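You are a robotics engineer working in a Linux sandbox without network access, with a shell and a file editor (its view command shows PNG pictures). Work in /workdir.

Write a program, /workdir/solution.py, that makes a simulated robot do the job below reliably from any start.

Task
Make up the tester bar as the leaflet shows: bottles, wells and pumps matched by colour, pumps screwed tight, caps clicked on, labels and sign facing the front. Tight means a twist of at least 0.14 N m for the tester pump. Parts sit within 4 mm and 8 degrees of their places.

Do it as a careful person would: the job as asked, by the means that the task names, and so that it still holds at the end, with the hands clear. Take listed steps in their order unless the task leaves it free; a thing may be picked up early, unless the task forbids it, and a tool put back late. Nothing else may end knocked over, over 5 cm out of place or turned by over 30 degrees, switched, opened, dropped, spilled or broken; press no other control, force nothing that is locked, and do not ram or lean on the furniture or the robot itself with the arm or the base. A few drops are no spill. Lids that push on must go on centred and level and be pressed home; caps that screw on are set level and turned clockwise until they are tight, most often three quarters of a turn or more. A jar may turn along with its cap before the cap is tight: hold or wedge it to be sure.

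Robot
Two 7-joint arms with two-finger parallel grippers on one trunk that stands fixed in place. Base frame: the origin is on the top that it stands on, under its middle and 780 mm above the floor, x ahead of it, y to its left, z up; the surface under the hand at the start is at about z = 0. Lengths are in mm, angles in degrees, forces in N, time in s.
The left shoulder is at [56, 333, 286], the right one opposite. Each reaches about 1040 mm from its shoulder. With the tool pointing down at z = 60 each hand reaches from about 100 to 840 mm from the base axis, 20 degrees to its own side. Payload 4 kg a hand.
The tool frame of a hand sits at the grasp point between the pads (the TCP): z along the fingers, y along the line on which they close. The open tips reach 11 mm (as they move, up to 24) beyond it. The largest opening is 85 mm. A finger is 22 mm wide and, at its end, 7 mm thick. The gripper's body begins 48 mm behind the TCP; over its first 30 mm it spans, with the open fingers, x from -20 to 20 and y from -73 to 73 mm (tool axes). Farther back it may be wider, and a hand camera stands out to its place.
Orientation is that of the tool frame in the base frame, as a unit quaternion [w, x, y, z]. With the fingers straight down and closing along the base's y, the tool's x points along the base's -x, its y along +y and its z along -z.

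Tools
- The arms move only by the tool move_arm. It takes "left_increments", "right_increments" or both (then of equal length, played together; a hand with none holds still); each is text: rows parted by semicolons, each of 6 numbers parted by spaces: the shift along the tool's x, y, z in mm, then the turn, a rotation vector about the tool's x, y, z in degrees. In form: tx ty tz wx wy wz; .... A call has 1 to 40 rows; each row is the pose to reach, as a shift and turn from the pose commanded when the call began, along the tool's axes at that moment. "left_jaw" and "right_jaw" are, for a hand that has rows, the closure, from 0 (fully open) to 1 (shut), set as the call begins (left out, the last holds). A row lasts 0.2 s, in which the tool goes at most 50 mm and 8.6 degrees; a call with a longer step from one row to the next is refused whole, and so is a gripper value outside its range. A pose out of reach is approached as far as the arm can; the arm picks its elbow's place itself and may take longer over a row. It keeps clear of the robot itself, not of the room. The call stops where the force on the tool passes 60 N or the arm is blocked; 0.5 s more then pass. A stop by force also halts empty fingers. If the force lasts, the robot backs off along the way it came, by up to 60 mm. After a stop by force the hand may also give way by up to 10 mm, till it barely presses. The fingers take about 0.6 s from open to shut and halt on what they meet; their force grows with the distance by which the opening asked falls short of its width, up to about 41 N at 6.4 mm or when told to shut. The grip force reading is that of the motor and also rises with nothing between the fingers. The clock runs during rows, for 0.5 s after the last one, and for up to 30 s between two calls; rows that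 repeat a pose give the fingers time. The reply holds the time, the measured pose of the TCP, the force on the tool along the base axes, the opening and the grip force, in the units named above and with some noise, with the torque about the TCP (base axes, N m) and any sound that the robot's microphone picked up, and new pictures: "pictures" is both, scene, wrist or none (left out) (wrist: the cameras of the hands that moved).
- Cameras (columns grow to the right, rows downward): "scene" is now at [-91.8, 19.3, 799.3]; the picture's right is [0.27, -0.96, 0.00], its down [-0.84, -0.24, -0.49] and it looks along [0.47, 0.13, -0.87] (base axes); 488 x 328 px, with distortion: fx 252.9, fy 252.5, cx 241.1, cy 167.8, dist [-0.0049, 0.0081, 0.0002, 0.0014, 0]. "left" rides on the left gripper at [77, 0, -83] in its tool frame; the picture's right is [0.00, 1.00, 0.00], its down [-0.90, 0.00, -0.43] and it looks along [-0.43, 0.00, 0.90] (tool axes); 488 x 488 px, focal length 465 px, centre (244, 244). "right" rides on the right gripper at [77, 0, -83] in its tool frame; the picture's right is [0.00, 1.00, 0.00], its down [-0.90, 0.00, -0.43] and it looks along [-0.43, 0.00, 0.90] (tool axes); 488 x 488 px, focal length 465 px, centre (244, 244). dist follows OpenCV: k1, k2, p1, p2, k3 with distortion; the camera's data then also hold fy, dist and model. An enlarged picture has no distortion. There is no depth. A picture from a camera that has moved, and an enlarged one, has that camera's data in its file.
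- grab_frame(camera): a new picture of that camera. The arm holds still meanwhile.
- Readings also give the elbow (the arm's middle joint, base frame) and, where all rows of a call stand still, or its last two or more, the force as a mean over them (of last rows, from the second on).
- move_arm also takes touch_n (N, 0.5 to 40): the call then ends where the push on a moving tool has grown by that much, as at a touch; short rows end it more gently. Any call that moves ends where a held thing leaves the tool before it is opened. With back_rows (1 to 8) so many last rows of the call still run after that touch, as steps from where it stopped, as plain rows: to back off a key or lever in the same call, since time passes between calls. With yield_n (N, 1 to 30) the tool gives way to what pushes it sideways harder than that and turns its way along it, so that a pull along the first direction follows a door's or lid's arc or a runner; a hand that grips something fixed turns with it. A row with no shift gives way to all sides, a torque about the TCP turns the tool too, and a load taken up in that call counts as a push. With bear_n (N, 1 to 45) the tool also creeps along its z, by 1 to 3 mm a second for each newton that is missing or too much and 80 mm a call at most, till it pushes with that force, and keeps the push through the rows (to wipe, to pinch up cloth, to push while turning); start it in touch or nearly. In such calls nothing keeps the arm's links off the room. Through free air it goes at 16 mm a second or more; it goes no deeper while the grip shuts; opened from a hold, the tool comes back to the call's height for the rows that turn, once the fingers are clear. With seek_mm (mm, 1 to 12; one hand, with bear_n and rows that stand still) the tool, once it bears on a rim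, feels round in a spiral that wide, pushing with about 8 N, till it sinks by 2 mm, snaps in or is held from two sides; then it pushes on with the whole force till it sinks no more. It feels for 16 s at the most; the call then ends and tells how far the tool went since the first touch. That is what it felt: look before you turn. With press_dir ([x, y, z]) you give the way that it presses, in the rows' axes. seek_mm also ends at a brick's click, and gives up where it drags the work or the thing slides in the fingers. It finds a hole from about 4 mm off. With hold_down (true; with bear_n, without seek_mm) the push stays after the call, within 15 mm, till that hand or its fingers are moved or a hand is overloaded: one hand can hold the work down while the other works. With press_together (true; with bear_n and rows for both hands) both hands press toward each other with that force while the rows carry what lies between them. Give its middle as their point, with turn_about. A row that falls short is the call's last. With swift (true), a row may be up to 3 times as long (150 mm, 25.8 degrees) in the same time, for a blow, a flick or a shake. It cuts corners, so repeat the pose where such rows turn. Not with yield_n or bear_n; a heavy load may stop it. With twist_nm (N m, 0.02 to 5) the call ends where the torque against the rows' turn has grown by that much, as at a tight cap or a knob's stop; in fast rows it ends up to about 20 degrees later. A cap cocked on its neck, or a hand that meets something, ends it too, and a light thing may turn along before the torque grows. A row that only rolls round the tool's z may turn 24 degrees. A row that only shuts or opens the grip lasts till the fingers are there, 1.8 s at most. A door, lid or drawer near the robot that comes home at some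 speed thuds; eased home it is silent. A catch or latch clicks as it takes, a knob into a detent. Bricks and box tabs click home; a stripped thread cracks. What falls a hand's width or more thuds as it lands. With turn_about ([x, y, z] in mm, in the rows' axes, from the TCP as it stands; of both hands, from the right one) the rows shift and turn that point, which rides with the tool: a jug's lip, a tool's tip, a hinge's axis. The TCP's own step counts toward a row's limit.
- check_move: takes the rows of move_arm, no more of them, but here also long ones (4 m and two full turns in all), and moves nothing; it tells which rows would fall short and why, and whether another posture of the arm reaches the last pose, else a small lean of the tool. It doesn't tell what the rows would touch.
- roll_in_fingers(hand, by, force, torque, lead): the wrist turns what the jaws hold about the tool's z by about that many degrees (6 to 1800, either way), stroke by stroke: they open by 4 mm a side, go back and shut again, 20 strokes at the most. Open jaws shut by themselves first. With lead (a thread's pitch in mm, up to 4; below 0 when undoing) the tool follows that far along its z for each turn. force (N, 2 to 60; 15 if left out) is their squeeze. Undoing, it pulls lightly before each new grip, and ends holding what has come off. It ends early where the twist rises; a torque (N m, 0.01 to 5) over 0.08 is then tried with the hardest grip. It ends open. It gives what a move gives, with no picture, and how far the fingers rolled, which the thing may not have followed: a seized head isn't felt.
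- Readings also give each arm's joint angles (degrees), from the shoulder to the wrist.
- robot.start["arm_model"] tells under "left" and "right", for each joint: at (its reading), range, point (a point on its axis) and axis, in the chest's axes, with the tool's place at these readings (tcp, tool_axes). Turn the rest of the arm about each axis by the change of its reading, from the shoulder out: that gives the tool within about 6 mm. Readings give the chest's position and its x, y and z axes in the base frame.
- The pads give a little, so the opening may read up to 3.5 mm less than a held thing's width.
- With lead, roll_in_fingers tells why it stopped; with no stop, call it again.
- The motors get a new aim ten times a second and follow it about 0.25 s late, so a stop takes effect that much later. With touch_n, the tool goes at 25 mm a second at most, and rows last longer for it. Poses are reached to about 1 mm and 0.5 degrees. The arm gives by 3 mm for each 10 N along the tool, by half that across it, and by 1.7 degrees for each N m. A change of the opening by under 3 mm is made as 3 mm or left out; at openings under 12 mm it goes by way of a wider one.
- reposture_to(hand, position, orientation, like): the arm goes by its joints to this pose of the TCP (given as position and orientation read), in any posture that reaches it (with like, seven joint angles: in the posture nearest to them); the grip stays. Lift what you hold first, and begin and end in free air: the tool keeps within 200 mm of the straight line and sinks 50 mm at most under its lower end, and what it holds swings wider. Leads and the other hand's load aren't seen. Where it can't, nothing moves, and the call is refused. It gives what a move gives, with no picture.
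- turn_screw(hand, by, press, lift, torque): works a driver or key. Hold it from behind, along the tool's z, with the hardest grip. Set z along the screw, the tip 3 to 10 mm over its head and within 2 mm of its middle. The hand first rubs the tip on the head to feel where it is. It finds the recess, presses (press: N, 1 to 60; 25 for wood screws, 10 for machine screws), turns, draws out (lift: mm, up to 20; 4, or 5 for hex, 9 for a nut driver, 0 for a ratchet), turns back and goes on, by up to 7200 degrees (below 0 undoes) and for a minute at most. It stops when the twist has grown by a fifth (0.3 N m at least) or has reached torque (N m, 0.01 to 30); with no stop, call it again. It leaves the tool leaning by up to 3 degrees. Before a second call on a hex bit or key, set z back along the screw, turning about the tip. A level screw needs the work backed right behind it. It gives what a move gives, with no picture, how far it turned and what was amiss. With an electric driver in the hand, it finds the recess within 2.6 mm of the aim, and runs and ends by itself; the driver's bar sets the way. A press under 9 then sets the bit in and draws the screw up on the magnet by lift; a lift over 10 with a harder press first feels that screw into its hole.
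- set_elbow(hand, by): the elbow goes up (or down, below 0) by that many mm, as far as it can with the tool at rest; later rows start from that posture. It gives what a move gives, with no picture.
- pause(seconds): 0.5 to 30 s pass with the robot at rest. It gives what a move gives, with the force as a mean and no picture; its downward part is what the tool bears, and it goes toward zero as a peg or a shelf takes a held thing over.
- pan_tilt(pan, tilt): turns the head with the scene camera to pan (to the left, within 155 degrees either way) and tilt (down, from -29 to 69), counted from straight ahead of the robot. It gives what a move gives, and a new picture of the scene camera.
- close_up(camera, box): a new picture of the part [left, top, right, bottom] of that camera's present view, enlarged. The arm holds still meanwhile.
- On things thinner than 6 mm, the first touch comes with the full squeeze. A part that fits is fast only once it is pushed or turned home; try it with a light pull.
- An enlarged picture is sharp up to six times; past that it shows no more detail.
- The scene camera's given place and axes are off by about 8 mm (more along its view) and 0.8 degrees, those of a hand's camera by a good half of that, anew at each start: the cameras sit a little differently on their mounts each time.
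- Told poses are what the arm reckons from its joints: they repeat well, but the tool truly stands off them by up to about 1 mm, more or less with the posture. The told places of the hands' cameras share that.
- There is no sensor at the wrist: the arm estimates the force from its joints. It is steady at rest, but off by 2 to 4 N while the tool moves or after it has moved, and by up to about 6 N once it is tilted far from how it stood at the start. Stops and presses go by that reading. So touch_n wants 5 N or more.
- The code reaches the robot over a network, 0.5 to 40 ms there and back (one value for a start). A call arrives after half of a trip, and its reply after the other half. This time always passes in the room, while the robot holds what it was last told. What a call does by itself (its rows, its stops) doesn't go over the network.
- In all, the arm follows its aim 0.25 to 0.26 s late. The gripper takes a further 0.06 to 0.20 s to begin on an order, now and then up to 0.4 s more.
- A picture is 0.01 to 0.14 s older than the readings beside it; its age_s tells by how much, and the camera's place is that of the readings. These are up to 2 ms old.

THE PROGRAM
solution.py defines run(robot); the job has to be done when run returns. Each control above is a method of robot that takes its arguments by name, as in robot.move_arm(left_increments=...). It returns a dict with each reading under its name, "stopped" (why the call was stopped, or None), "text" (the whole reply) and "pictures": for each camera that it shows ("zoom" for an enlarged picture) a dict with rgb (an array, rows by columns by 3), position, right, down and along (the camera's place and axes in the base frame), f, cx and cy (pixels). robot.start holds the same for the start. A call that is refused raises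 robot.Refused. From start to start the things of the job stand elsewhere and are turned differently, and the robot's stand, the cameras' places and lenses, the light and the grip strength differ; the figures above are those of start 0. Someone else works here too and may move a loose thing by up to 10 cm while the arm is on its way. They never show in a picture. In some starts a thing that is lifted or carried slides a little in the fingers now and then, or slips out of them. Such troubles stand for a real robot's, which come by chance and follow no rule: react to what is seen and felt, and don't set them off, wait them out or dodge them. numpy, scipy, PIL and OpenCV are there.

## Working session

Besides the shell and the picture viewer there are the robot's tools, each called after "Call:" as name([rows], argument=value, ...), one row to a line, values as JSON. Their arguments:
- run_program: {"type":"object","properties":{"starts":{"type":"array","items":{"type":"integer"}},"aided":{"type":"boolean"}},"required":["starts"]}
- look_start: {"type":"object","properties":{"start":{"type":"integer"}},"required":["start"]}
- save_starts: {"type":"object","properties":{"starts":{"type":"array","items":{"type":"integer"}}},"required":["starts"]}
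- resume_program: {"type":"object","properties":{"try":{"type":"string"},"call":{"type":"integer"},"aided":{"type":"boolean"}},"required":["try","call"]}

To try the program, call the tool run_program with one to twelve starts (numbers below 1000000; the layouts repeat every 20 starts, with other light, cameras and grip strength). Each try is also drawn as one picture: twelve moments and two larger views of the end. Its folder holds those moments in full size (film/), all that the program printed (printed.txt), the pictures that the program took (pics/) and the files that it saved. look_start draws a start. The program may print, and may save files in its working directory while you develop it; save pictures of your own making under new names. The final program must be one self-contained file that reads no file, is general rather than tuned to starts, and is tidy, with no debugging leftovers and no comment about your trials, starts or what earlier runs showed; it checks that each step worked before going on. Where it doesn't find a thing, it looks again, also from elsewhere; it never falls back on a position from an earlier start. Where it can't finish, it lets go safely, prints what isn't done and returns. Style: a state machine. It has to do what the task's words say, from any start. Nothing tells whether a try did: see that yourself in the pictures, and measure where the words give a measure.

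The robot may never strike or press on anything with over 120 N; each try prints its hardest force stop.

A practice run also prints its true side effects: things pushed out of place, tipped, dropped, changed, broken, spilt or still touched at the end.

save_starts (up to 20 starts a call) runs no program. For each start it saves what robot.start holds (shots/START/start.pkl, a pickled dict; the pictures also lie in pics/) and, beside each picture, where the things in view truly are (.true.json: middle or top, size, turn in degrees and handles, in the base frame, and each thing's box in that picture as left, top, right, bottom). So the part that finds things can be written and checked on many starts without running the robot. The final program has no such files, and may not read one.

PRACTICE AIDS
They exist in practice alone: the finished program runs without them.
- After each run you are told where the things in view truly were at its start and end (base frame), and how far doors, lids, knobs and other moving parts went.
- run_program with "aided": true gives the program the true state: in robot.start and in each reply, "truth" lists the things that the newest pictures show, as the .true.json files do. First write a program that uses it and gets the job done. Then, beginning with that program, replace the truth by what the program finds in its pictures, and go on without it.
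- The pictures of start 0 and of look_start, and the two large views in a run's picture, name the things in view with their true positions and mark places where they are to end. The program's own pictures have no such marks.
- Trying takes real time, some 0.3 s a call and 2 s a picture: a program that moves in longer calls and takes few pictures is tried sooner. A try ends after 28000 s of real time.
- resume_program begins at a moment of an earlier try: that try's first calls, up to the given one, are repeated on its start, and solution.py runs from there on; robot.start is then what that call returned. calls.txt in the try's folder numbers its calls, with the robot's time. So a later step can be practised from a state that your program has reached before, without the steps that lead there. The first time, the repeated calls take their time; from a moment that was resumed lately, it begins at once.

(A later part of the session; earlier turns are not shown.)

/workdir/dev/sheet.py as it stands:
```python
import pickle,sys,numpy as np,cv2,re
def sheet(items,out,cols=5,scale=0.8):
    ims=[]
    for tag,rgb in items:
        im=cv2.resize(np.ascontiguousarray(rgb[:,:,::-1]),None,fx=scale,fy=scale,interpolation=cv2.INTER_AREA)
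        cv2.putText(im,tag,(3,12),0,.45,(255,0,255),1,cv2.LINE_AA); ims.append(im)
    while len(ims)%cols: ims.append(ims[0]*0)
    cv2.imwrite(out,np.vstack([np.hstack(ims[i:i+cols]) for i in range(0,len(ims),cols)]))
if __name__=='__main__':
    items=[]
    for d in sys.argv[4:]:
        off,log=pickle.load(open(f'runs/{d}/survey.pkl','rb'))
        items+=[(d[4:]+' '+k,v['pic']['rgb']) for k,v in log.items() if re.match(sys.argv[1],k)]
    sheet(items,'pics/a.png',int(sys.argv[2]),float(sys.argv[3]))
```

Call:
run_program(starts=[31,34,33,24,39], aided=true)

```text
start 31: the program ran to its end; ended at 363 s after 188 calls; force stops 0; side effects: none; picture: runs/011_start31/film.png
truly, at the start (base frame, mm): tester bottle middle [335.0, 615.0, 66.0], turned -82.0 degrees; tester bottle middle [413.0, 610.0, 66.0], turned -104.0 degrees; tester bottle middle [340.0, 511.0, 66.0], turned 6.0 degrees; tester bottle middle [415.0, 522.0, 66.0], turned -96.0 degrees; tester sign middle [245.0, 575.0, 29.0], turned -90.0 degrees; tester pump middle [440.0, -171.0, 79.0], turned -90.0 degrees; dust cap middle [218.0, -153.0, 21.0], turned 142.0 degrees; tester pump middle [370.0, -171.0, 79.0], turned -90.0 degrees; dust cap middle [233.0, -233.0, 21.0], turned -127.0 degrees; tester pump middle [440.0, -241.0, 79.0], turned -90.0 degrees; dust cap middle [282.0, -157.0, 21.0], turned -90.0 degrees; tester pump middle [370.0, -241.0, 79.0], turned -90.0 degrees; dust cap middle [292.0, -245.0, 21.0], turned 97.0 degrees; conditioner bottle middle [578.0, 323.0, 161.0], turned -84.0 degrees; conditioner bottle middle [577.0, 409.0, 161.0], turned -90.0 degrees; conditioner bottle middle [577.0, 237.0, 161.0], turned -90.0 degrees
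truly, at the end (base frame, mm): tester bottle middle [335.0, 615.0, 66.0], turned -82.0 degrees; tester bottle middle [413.0, 610.0, 66.0], turned -104.0 degrees; tester bottle middle [340.0, 511.0, 66.0], turned 6.0 degrees; tester bottle middle [415.0, 522.0, 66.0], turned -96.0 degrees; tester sign middle [245.0, 575.0, 29.0], turned -90.0 degrees; tester pump middle [440.0, -171.0, 79.0], turned -90.0 degrees; dust cap middle [218.0, -153.0, 21.0], turned 142.0 degrees; tester pump middle [370.0, -171.0, 79.0], turned -90.0 degrees; dust cap middle [233.0, -233.0, 21.0], turned -127.0 degrees; tester pump middle [440.0, -241.0, 79.0], turned -90.0 degrees; dust cap middle [282.0, -157.0, 21.0], turned -90.0 degrees; tester pump middle [370.0, -241.0, 79.0], turned -90.0 degrees; dust cap middle [292.0, -245.0, 21.0], turned 97.0 degrees; lab beaker middle [395.0, 725.0, 48.0], turned 180.0 degrees; hair towel middle [72.0, 878.0, 29.0], its own corners [[171.0, 935.0, 3.0], [51.0, 852.0, 5.0], [-33.0, 941.0, 3.0], [194.0, 868.0, 9.0]], 19% lying open; tester bar middle [243.0, 270.0, 29.0], turned -90.0 degrees
truly, parts that move: flip lid turns from 0 (shut) to 165 (open) degrees: -0 at the start, -0 to -0 on the way, -0 at the end; flip lid turns from 0 (shut) to 165 (open) degrees: -0 at the start, -0 to -0 on the way, -0 at the end; flip lid turns from 0 (shut) to 165 (open) degrees: -0 at the start, -0 to -0 on the way, -0 at the end; print key slides from 0 (shut) to 4 (open) mm: -0 at the start, -0 to -0 on the way, -0 at the end; kitchen scale tare button slides from 0 (shut) to 2 (open) mm: -0 at the start, -0 to -0 on the way, -0 at the end
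pictures 37

start 34: the program ran to its end; ended at 319 s after 166 calls; force stops 0; side effects: none; picture: runs/011_start34/film.png
truly, at the start (base frame, mm): tester bottle middle [273.0, 574.0, 66.0], turned -61.0 degrees; tester bottle middle [363.0, 560.0, 66.0], turned -104.0 degrees; tester bottle middle [290.0, 475.0, 66.0], turned -70.0 degrees; tester bottle middle [365.0, 472.0, 66.0], turned -96.0 degrees; tester sign middle [195.0, 525.0, 29.0], turned -90.0 degrees; tester pump middle [390.0, -221.0, 79.0], turned -90.0 degrees; dust cap middle [167.0, -218.0, 25.0], turned 180.0 degrees; tester pump middle [320.0, -221.0, 79.0], turned -90.0 degrees; dust cap middle [167.0, -290.0, 25.0], turned 180.0 degrees; tester pump middle [390.0, -291.0, 79.0], turned -90.0 degrees; dust cap middle [231.0, -218.0, 25.0], turned 180.0 degrees; tester pump middle [320.0, -291.0, 79.0], turned -90.0 degrees; dust cap middle [221.0, -278.0, 21.0], turned -89.0 degrees; conditioner bottle middle [523.0, 362.0, 161.0], turned -90.0 degrees; conditioner bottle middle [527.0, 285.0, 161.0], turned -90.0 degrees; flip lid middle [605.0, 15.0, 265.0], turned to -0.0 degrees (shut 0.0, open 165.0)
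truly, at the end (base frame, mm): tester bottle middle [273.0, 574.0, 66.0], turned -61.0 degrees; tester bottle middle [363.0, 560.0, 66.0], turned -104.0 degrees; tester bottle middle [290.0, 475.0, 66.0], turned -70.0 degrees; tester bottle middle [365.0, 472.0, 66.0], turned -96.0 degrees; tester sign middle [195.0, 525.0, 29.0], turned -90.0 degrees; tester pump middle [390.0, -221.0, 79.0], turned -90.0 degrees; dust cap middle [167.0, -218.0, 25.0], turned 180.0 degrees; tester pump middle [320.0, -221.0, 79.0], turned -90.0 degrees; dust cap middle [167.0, -290.0, 25.0], turned 180.0 degrees; tester pump middle [390.0, -291.0, 79.0], turned -90.0 degrees; dust cap middle [231.0, -218.0, 25.0], turned 180.0 degrees; tester pump middle [320.0, -291.0, 79.0], turned -90.0 degrees; dust cap middle [221.0, -278.0, 21.0], turned -89.0 degrees; lab beaker middle [345.0, 675.0, 48.0], turned 180.0 degrees; hair towel middle [22.0, 828.0, 29.0], its own corners [[121.0, 885.0, 3.0], [1.0, 802.0, 5.0], [-83.0, 891.0, 3.0], [144.0, 818.0, 9.0]], 19% lying open; tester bar middle [193.0, 220.0, 29.0], turned -90.0 degrees
truly, parts that move: flip lid turns from 0 (shut) to 165 (open) degrees: -0 at the start, -0 to -0 on the way, -0 at the end; flip lid turns from 0 (shut) to 165 (open) degrees: -0 at the start, -0 to -0 on the way, -0 at the end; flip lid turns from 0 (shut) to 165 (open) degrees: -0 at the start, -0 to -0 on the way, -0 at the end; price checker switch slides from 0 (shut) to 14 (open) mm: 0 at the start, 0 to 0 on the way, 0 at the end; ticket printer switch slides from 0 (shut) to 14 (open) mm: 0 at the start, 0 to 0 on the way, 0 at the end; kitchen scale tare button slides from 0 (shut) to 2 (open) mm: -0 at the start, -0 to -0 on the way, -0 at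 the end
bottle0 posture [  4.  15.  32. 127.  19.  40.  81.] [ 30.  14.   0. 126.  29.  44.  69.]
pictures 31

start 33: the program ran to its end; ended at 338 s after 176 calls; force stops 0; side effects: none; picture: runs/011_start33/film.png
truly, at the start (base frame, mm): tester bottle middle [335.0, 615.0, 66.0], turned -82.0 degrees; tester bottle middle [413.0, 610.0, 66.0], turned -104.0 degrees; tester bottle middle [340.0, 525.0, 66.0], turned -70.0 degrees; tester bottle middle [415.0, 522.0, 66.0], turned -96.0 degrees; tester sign middle [245.0, 575.0, 29.0], turned -90.0 degrees; tester pump middle [440.0, -171.0, 79.0], turned -90.0 degrees; dust cap middle [223.0, -188.0, 21.0], turned -102.0 degrees; tester pump middle [370.0, -171.0, 79.0], turned -90.0 degrees; dust cap middle [205.0, -246.0, 21.0], turned -60.0 degrees; tester pump middle [440.0, -241.0, 79.0], turned -90.0 degrees; dust cap middle [289.0, -181.0, 21.0], turned -131.0 degrees; tester pump middle [370.0, -241.0, 79.0], turned -90.0 degrees; dust cap middle [281.0, -240.0, 25.0], turned 180.0 degrees; flip lid middle [655.0, -9.0, 265.0], turned to -0.0 degrees (shut 0.0, open 165.0); flip lid middle [655.0, 65.0, 265.0], turned to -0.0 degrees (shut 0.0, open 165.0); flip lid middle [655.0, -181.0, 270.0], turned to -0.0 degrees (shut 0.0, open 165.0)
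truly, at the end (base frame, mm): tester bottle middle [335.0, 615.0, 66.0], turned -82.0 degrees; tester bottle middle [413.0, 610.0, 66.0], turned -104.0 degrees; tester bottle middle [340.0, 525.0, 66.0], turned -70.0 degrees; tester bottle middle [415.0, 522.0, 66.0], turned -96.0 degrees; tester sign middle [245.0, 575.0, 29.0], turned -90.0 degrees; tester pump middle [440.0, -171.0, 79.0], turned -90.0 degrees; dust cap middle [223.0, -188.0, 21.0], turned -102.0 degrees; tester pump middle [370.0, -171.0, 79.0], turned -90.0 degrees; dust cap middle [205.0, -246.0, 21.0], turned -60.0 degrees; tester pump middle [440.0, -241.0, 79.0], turned -90.0 degrees; dust cap middle [289.0, -181.0, 21.0], turned -131.0 degrees; tester pump middle [370.0, -241.0, 79.0], turned -90.0 degrees; dust cap middle [281.0, -240.0, 25.0], turned 180.0 degrees; lab beaker middle [395.0, 725.0, 48.0], turned 180.0 degrees; hair towel middle [72.0, 878.0, 29.0], its own corners [[171.0, 935.0, 3.0], [51.0, 852.0, 5.0], [-33.0, 941.0, 3.0], [194.0, 868.0, 9.0]], 19% lying open; tester bar middle [243.0, 270.0, 29.0], turned -90.0 degrees
truly, parts that move: flip lid turns from 0 (shut) to 165 (open) degrees: -0 at the start, -0 to -0 on the way, -0 at the end; flip lid turns from 0 (shut) to 165 (open) degrees: -0 at the start, -0 to -0 on the way, -0 at the end; flip lid turns from 0 (shut) to 165 (open) degrees: -0 at the start, -0 to -0 on the way, -0 at the end; flip lid turns from 0 (shut) to 165 (open) degrees: -0 at the start, -0 to -0 on the way, -0 at the end; price checker switch slides from 0 (shut) to 14 (open) mm: 0 at the start, 0 to 0 on the way, 0 at the end; ticket printer switch slides from 0 (shut) to 14 (open) mm: 0 at the start, 0 to 0 on the way, 0 at the end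; kitchen scale tare button slides from 0 (shut) to 2 (open) mm: -0 at the start, -0 to -0 on the way, -0 at the end
pictures 35

start 24: the program ran to its end; ended at 338 s after 167 calls; force stops 0; side effects: none; picture: runs/011_start24/film.png
truly, at the start (base frame, mm): tester bottle middle [335.0, 615.0, 66.0], turned -82.0 degrees; tester bottle middle [421.0, 603.0, 66.0], turned -177.0 degrees; tester bottle middle [348.0, 541.0, 66.0], turned -29.0 degrees; tester bottle middle [415.0, 522.0, 66.0], turned -96.0 degrees; tester sign middle [245.0, 575.0, 29.0], turned -90.0 degrees; tester pump middle [440.0, -171.0, 79.0], turned -90.0 degrees; dust cap middle [217.0, -168.0, 25.0], turned 180.0 degrees; tester pump middle [370.0, -171.0, 79.0], turned -90.0 degrees; dust cap middle [200.0, -248.0, 21.0], turned -78.0 degrees; tester pump middle [440.0, -241.0, 79.0], turned -90.0 degrees; dust cap middle [280.0, -181.0, 21.0], turned 101.0 degrees; tester pump middle [370.0, -241.0, 79.0], turned -90.0 degrees; dust cap middle [281.0, -240.0, 25.0], turned 180.0 degrees; conditioner bottle middle [590.0, 503.0, 161.0], turned -94.0 degrees; conditioner bottle middle [577.0, 581.0, 161.0], turned -90.0 degrees; conditioner bottle middle [592.0, 423.0, 161.0], turned -93.0 degrees
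truly, at the end (base frame, mm): tester bottle middle [335.0, 615.0, 66.0], turned -82.0 degrees; tester bottle middle [421.0, 603.0, 66.0], turned -177.0 degrees; tester bottle middle [348.0, 541.0, 66.0], turned -29.0 degrees; tester bottle middle [415.0, 522.0, 66.0], turned -96.0 degrees; tester sign middle [245.0, 575.0, 29.0], turned -90.0 degrees; tester pump middle [440.0, -171.0, 79.0], turned -90.0 degrees; dust cap middle [217.0, -168.0, 25.0], turned 180.0 degrees; tester pump middle [370.0, -171.0, 79.0], turned -90.0 degrees; dust cap middle [200.0, -248.0, 21.0], turned -78.0 degrees; tester pump middle [440.0, -241.0, 79.0], turned -90.0 degrees; dust cap middle [280.0, -181.0, 21.0], turned 101.0 degrees; tester pump middle [370.0, -241.0, 79.0], turned -90.0 degrees; dust cap middle [281.0, -240.0, 25.0], turned 180.0 degrees; lab beaker middle [395.0, 725.0, 48.0], turned 180.0 degrees; hair towel middle [72.0, 878.0, 29.0], its own corners [[171.0, 935.0, 3.0], [51.0, 852.0, 5.0], [-33.0, 941.0, 3.0], [194.0, 868.0, 9.0]], 19% lying open; tester bar middle [243.0, 270.0, 29.0], turned -90.0 degrees
truly, parts that move: flip lid turns from 0 (shut) to 165 (open) degrees: -0 at the start, -0 to -0 on the way, -0 at the end; flip lid turns from 0 (shut) to 165 (open) degrees: -0 at the start, -0 to -0 on the way, -0 at the end; flip lid turns from 0 (shut) to 165 (open) degrees: -0 at the start, -0 to -0 on the way, 0 at the end; flip lid turns from 0 (shut) to 165 (open) degrees: -0 at the start, -0 to -0 on the way, -0 at the end; print key slides from 0 (shut) to 4 (open) mm: -0 at the start, -0 to -0 on the way, -0 at the end
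pictures 33

start 39: the program ran to its end; ended at 280 s after 156 calls; force stops 0; side effects: none; picture: runs/011_start39/film.png
truly, at the start (base frame, mm): tester bottle middle [335.0, 615.0, 66.0], turned -82.0 degrees; tester bottle middle [395.0, 618.0, 66.0], turned 53.0 degrees; tester bottle middle [328.0, 534.0, 66.0], turned 130.0 degrees; tester bottle middle [415.0, 522.0, 66.0], turned -96.0 degrees; tester sign middle [245.0, 575.0, 29.0], turned -90.0 degrees; tester pump middle [440.0, -171.0, 79.0], turned -90.0 degrees; dust cap middle [217.0, -168.0, 25.0], turned 180.0 degrees; tester pump middle [370.0, -171.0, 79.0], turned -90.0 degrees; dust cap middle [217.0, -240.0, 25.0], turned 180.0 degrees; tester pump middle [440.0, -241.0, 79.0], turned -90.0 degrees; dust cap middle [281.0, -168.0, 25.0], turned 180.0 degrees; tester pump middle [370.0, -241.0, 79.0], turned -90.0 degrees; dust cap middle [272.0, -234.0, 21.0], turned 127.0 degrees; lab beaker middle [395.0, 725.0, 48.0], turned 180.0 degrees; flip lid middle [655.0, -9.0, 265.0], turned to -0.0 degrees (shut 0.0, open 165.0); flip lid middle [655.0, -107.0, 270.0], turned to -0.0 degrees (shut 0.0, open 165.0)
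truly, at the end (base frame, mm): tester bottle middle [335.0, 615.0, 66.0], turned -82.0 degrees; tester bottle middle [395.0, 618.0, 66.0], turned 53.0 degrees; tester bottle middle [328.0, 534.0, 66.0], turned 130.0 degrees; tester bottle middle [415.0, 522.0, 66.0], turned -96.0 degrees; tester sign middle [245.0, 575.0, 29.0], turned -90.0 degrees; tester pump middle [440.0, -171.0, 79.0], turned -90.0 degrees; dust cap middle [217.0, -168.0, 25.0], turned 180.0 degrees; tester pump middle [370.0, -171.0, 79.0], turned -90.0 degrees; dust cap middle [217.0, -240.0, 25.0], turned 180.0 degrees; tester pump middle [440.0, -241.0, 79.0], turned -90.0 degrees; dust cap middle [281.0, -168.0, 25.0], turned 180.0 degrees; tester pump middle [370.0, -241.0, 79.0], turned -90.0 degrees; dust cap middle [272.0, -234.0, 21.0], turned 127.0 degrees; lab beaker middle [395.0, 725.0, 48.0], turned 180.0 degrees; hair towel middle [72.0, 878.0, 29.0], its own corners [[171.0, 935.0, 3.0], [51.0, 852.0, 5.0], [-33.0, 941.0, 3.0], [194.0, 868.0, 9.0]], 19% lying open; tester bar middle [243.0, 270.0, 29.0], turned -90.0 degrees
truly, parts that move: flip lid turns from 0 (shut) to 165 (open) degrees: -0 at the start, -0 to -0 on the way, -0 at the end; flip lid turns from 0 (shut) to 165 (open) degrees: -0 at the start, -0 to -0 on the way, -0 at the end; flip lid turns from 0 (shut) to 165 (open) degrees: -0 at the start, -0 to -0 on the way, -0 at the end; flip lid turns from 0 (shut) to 165 (open) degrees: -0 at the start, -0 to -0 on the way, 0 at the end; flip lid turns from 0 (shut) to 165 (open) degrees: -0 at the start, -0 to -0 on the way, -0 at the end; price checker switch slides from 0 (shut) to 14 (open) mm: 0 at the start, 0 to 0 on the way, 0 at the end; ticket printer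 switch slides from 0 (shut) to 14 (open) mm: 0 at the start, 0 to 0 on the way, 0 at the end; print key slides from 0 (shut) to 4 (open) mm: -0 at the start, -0 to -0 on the way, -0 at the end
pictures 31
```

```bash
cd /workdir && cat > dev/data.py <<'E'
import pickle,glob,numpy as np
np.set_printoptions(suppress=True,precision=2,linewidth=190)
RUNS=sorted(d for d in glob.glob('runs/01[01]_*'))
def load(d):
    off,log=pickle.load(open(d+'/survey.pkl','rb'))
    T={}
    for v in log.values():
        for t in v['truth']:
            if 'centre' in t and 'size' in t: T[(t['name'],round(t['centre'][0]),round(t['centre'][1]))]=t
    return off,log,list(T.values())
NOM={'tester bottle':dict(brown=(335,615),orange=(413,610),yellow=(340,525),green=(415,522)),'tester pump':dict(brown=(440,-171),orange=(370,-171),yellow=(440,-241),green=(370,-241))}
def colour_of(t,off):
    if t['name'] not in NOM: return {'dust cap':'blue','tester sign':'red'}.get(t['name'])
    c=np.array(t['centre'][:2])-off[:2]
    return min(NOM[t['name']],key=lambda k:np.linalg.norm(c-NOM[t['name']][k]))
E
cat > dev/col.py <<'E'
from data import *
import cv2,collections
import matplotlib; 
def proj(p,P):
    q=(np.array(P,float)-p['position'])@np.array([p['right'],p['down'],p['along']]).T
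    return q[:,:2]/q[:,2:]*p['f']+[p['cx'],p['cy']]
E
python3 -c "import matplotlib" ; python3 dev/sheet.py '(S_right|S_left|S_leaf|S_mid)' 7 0.56 011_start31 011_start34 011_start33 011_start24 011_start39 010_start8
```

```text
Traceback (most recent call last):
  File "<string>", line 1, in <module>
    import matplotlib
ModuleNotFoundError: No module named 'matplotlib'
```

View /workdir/pics/a.png

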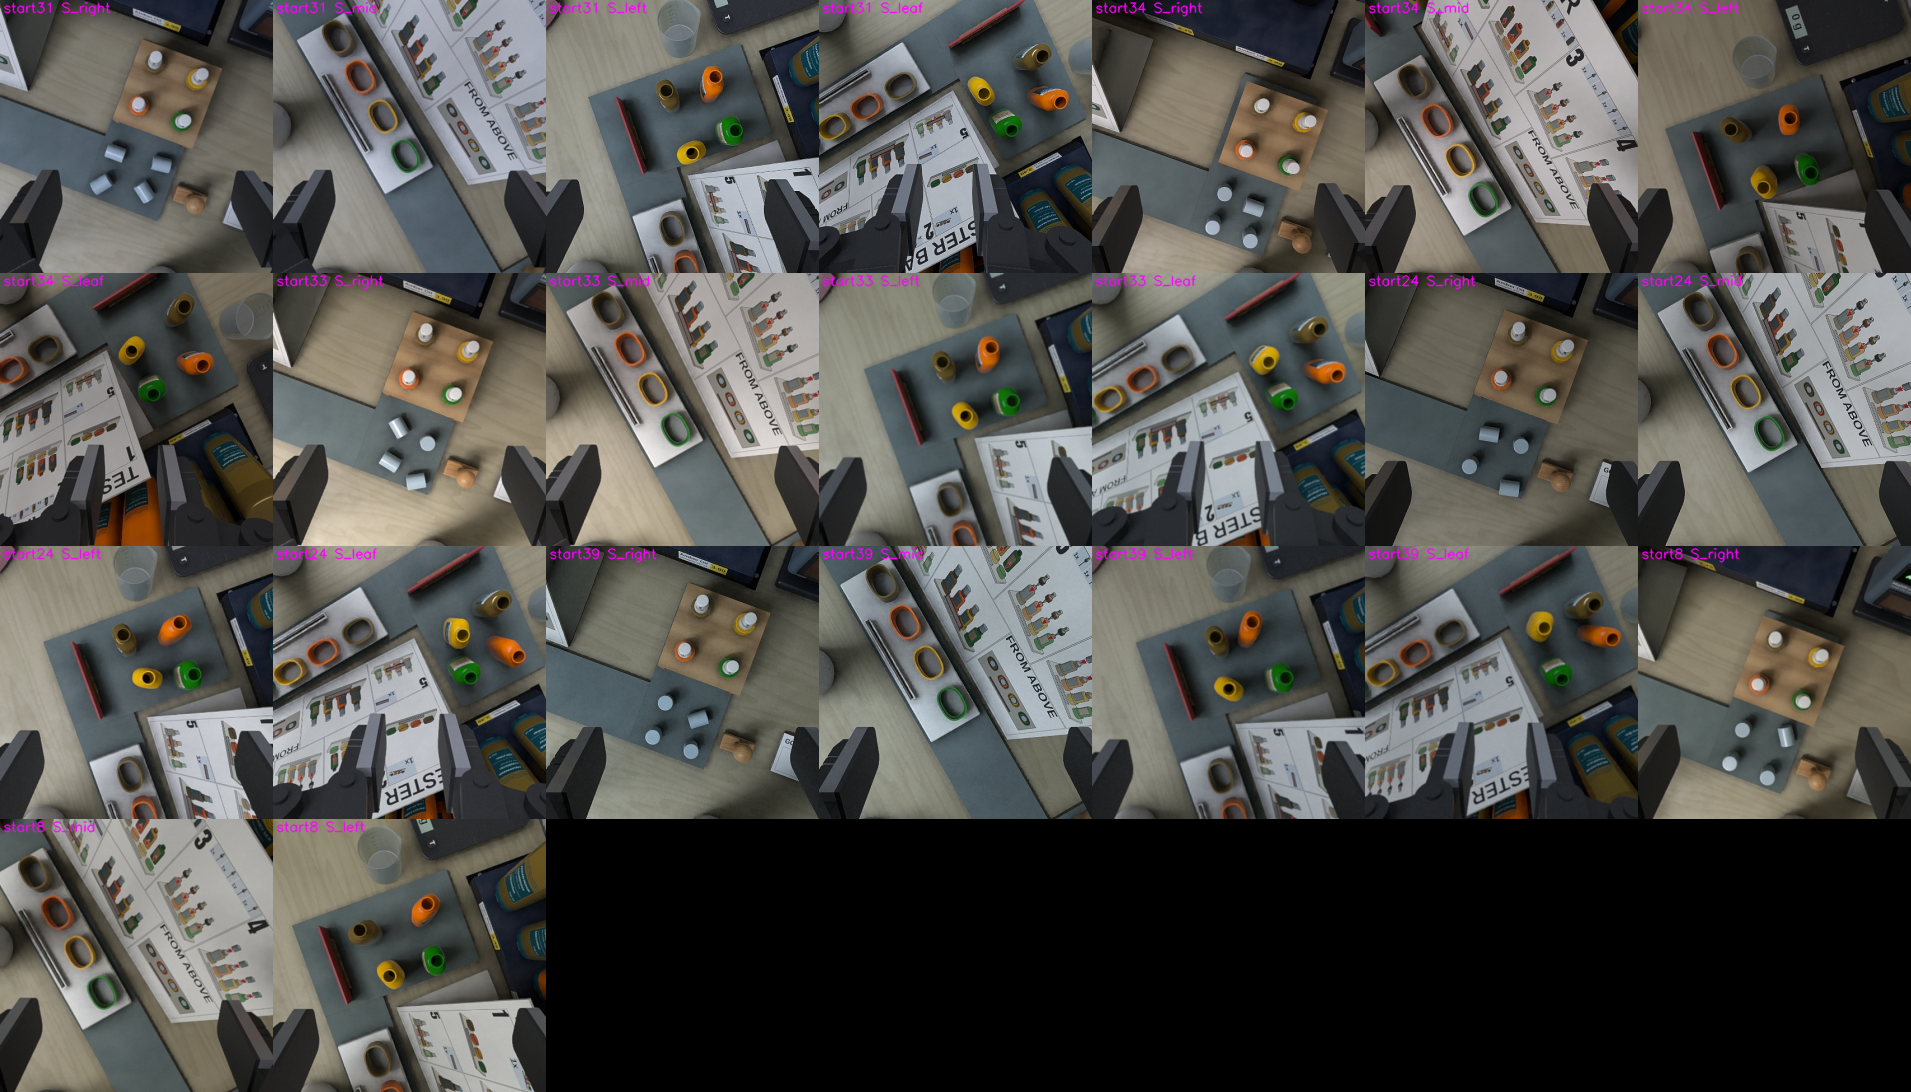

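```bash
cd /workdir && cat > dev/col.py <<'E'
from data import *
import cv2,collections
def proj(p,P):
    q=(np.array(P,float)-p['position'])@np.array([p['right'],p['down'],p['along']]).T
    return q[:,:2]/q[:,2:]*p['f']+[p['cx'],p['cy']]
def ring(c,z,a,b=None,n=24):
    t=np.linspace(0,6.283,n,endpoint=False); return np.c_[c[0]+a*np.cos(t),c[1]+(b or a)*np.sin(t),t*0+z]
def samp(p,P):
    uv=proj(p,P).astype(int); ok=(uv>3).all(1)&(uv<484).all(1)&~((uv[:,1]>290)&(abs(uv[:,0]-244)>60))
    return cv2.GaussianBlur(p['rgb'].astype(np.float32),(0,0),.8)[uv[ok,1],uv[ok,0]]
S=collections.defaultdict(list)
for d in RUNS:
    off,log,T=load(d)
    for side in('left','right'):
        W=[]
        for k,v in log.items():
            if v['side']==side and k[:2] in('C_','S_'):
                s=samp(v['pic'],off+np.array([[x,y,22] for x in(205,215,225) for y in(125,140,155,170,370,390,410)]))
                if len(s)>5: W.append(np.median(s,0))
        W=np.array(W); wb=np.median(W/W[:,1:2],0); print(d[5:],side,wb,(W/W[:,1:2]).std(0),W[:,1].min().round(),W[:,1].max().round())
        for k,v in log.items():
            if v['side']!=side: continue
            p=v['pic']; add=lambda n,P:S[n].append(samp(p,P)/wb)
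            if k[:2] in('C_','S_') and k!='S_leaf':
                for c,y in zip(('brown','orange','yellow','green'),(387,309,231,153)):
                    px=samp(p,off+np.vstack([ring((260,y),50,r,r+8) for r in(17,19,21,23)]))/wb
                    if len(px)>60: S['well '+c].append(px[np.argsort(np.ptp(px,axis=1))[len(px)//2:]])
                add('mat',off+np.array([[x,y,8] for x in(210,240,270) for y in(-100,-50,0,50,90)])); add('table',off+np.array([[x,y,0] for x in(140,160) for y in(-100,-50,0,50,90,200,500,600)]))
            for t in T:
                c=np.array(t['centre']); col=colour_of(t,off)
                near=np.linalg.norm(proj(p,[c])[0]-244)<(200 if k[:2]=='S_' else 90)
                if not near: continue
                if t['name']=='tester bottle' and k[:3] in('S_l','bot','lab'): add('bottle '+col,ring(c,100,14))
                if t['name']=='tester pump' and k[:3] in('S_r','pum'):
                    px=samp(p,ring(c,112,14))/wb
                    if len(px): S['pump '+col].append(px[np.argsort(np.ptp(px,axis=1)/px.max(1))[len(px)//2:]])
                    add('head',ring(c,144,4)); add('rack',ring(c,98,29))
                if t['name']=='dust cap' and k[:3] in('S_r','cap'): add('cap',ring(c,c[2],7))
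                if t['name']=='tester sign' and k[:3] in('S_l','sig'): add('sign',np.array([c+[0,y,z] for y in(-60,-30,0,30,60) for z in(15,19)]))
for n in sorted(S):
    px=np.vstack(S[n]); L=np.log(px+12); a=L[:,0]-L[:,1]; b=L[:,1]-L[:,2]
    print('%-14s'%n,len(px),'r/g',np.percentile(a,[5,25,50,75,95]),'g/b',np.percentile(b,[5,25,50,75,95]),'max',np.percentile(px.max(1),[5,25,50,75,95]).round())
E
python3 dev/col.py
```

```text
010_start2 left [0.94 1.   1.07] [0.01 0.   0.  ] 127.0 197.0
010_start2 right [0.92 1.   1.06] [0.01 0.   0.01] 168.0 217.0
010_start8 left [0.98 1.   0.99] [0.   0.   0.01] 192.0 210.0
010_start8 right [1.   1.   0.99] [0.   0.   0.01] 169.0 237.0
011_start24 left [0.97 1.   1.04] [0.01 0.   0.01] 165.0 195.0
011_start24 right [0.96 1.   1.03] [0.   0.   0.01] 165.0 219.0
011_start31 left [0.96 1.   1.05] [0. 0. 0.] 165.0 217.0
011_start31 right [0.96 1.   1.08] [0.01 0.   0.01] 185.0 237.0
011_start33 left [0.94 1.   1.04] [0. 0. 0.] 158.0 202.0
011_start33 right [1.02 1.   1.  ] [0.01 0.   0.  ] 180.0 231.0
011_start34 left [1.01 1.   1.01] [0.01 0.   0.02] 96.0 176.0
011_start34 right [1.01 1.   1.01] [0.   0.   0.01] 134.0 244.0
011_start39 left [0.95 1.   1.04] [0.   0.   0.01] 143.0 194.0
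011_start39 right [0.93 1.   1.05] [0.   0.   0.01] 181.0 207.0
bottle brown   504 r/g [0.1  0.18 0.2  0.23 0.34] g/b [0.16 0.48 0.56 0.61 0.69] max [ 13.  53.  66.  85. 116.]
bottle green   291 r/g [-1.53 -1.38 -1.25 -1.07 -0.35] g/b [0.27 1.14 1.42 1.79 2.1 ] max [ 34.  64.  87. 102. 113.]
bottle orange  671 r/g [0.29 0.66 0.69 0.71 0.98] g/b [0.14 0.84 1.28 1.72 2.06] max [ 44.  94. 146. 184. 223.]
bottle yellow  288 r/g [0.21 0.26 0.27 0.29 0.33] g/b [0.62 1.37 1.73 2.05 2.47] max [ 76. 110. 159. 187. 216.]
cap            1876 r/g [-0.11 -0.1  -0.09 -0.09 -0.07] g/b [-0.07 -0.06 -0.06 -0.05 -0.02] max [ 67. 130. 151. 171. 203.]
head           1226 r/g [0.   0.01 0.01 0.02 0.18] g/b [-0.01 -0.    0.    0.02  0.23] max [107. 149. 166. 187. 203.]
mat            413 r/g [-0.11 -0.1  -0.1  -0.09 -0.08] g/b [-0.03 -0.02 -0.02 -0.01 -0.  ] max [ 78.  88.  95. 102. 112.]
pump brown     168 r/g [0.15 0.17 0.18 0.2  0.21] g/b [0.26 0.3  0.41 0.47 0.54] max [ 41.  81.  89.  97. 116.]
pump green     210 r/g [-0.93 -0.67 -0.38  0.08  0.18] g/b [0.08 0.27 0.55 0.81 1.1 ] max [ 32.  54.  81.  99. 121.]
pump orange    84 r/g [0.21 0.37 0.51 0.59 0.65] g/b [0.26 0.34 0.51 0.64 0.84] max [ 72. 122. 152. 176. 196.]
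pump yellow    173 r/g [0.18 0.22 0.25 0.27 0.29] g/b [0.23 0.51 0.95 1.17 1.35] max [ 51.  90. 128. 147. 172.]
rack           1279 r/g [0.02 0.17 0.19 0.2  0.22] g/b [0.04 0.25 0.27 0.28 0.31] max [ 60. 104. 119. 133. 156.]
sign           192 r/g [0.01 0.26 0.76 0.87 1.03] g/b [-0.06 -0.04 -0.02  0.01  0.15] max [ 35.  77. 131. 145. 164.]
table          242 r/g [0.04 0.05 0.05 0.06 0.06] g/b [0.09 0.11 0.13 0.14 0.16] max [103. 137. 146. 159. 173.]
well brown     654 r/g [0.02 0.11 0.13 0.15 0.18] g/b [0.01 0.21 0.29 0.36 0.48] max [ 40.  65.  81.  94. 117.]
well green     3229 r/g [-1.1  -0.86 -0.56 -0.36 -0.08] g/b [0.09 0.34 0.55 0.86 1.1 ] max [ 51.  80. 103. 121. 155.]
well orange    661 r/g [0.14 0.45 0.55 0.6  0.72] g/b [0.04 0.3  0.43 0.54 0.74] max [ 80. 113. 143. 162. 179.]
well yellow    2196 r/g [0.11 0.21 0.23 0.26 0.33] g/b [0.2  0.53 0.74 0.98 1.42] max [ 86. 126. 160. 181. 207.]
```

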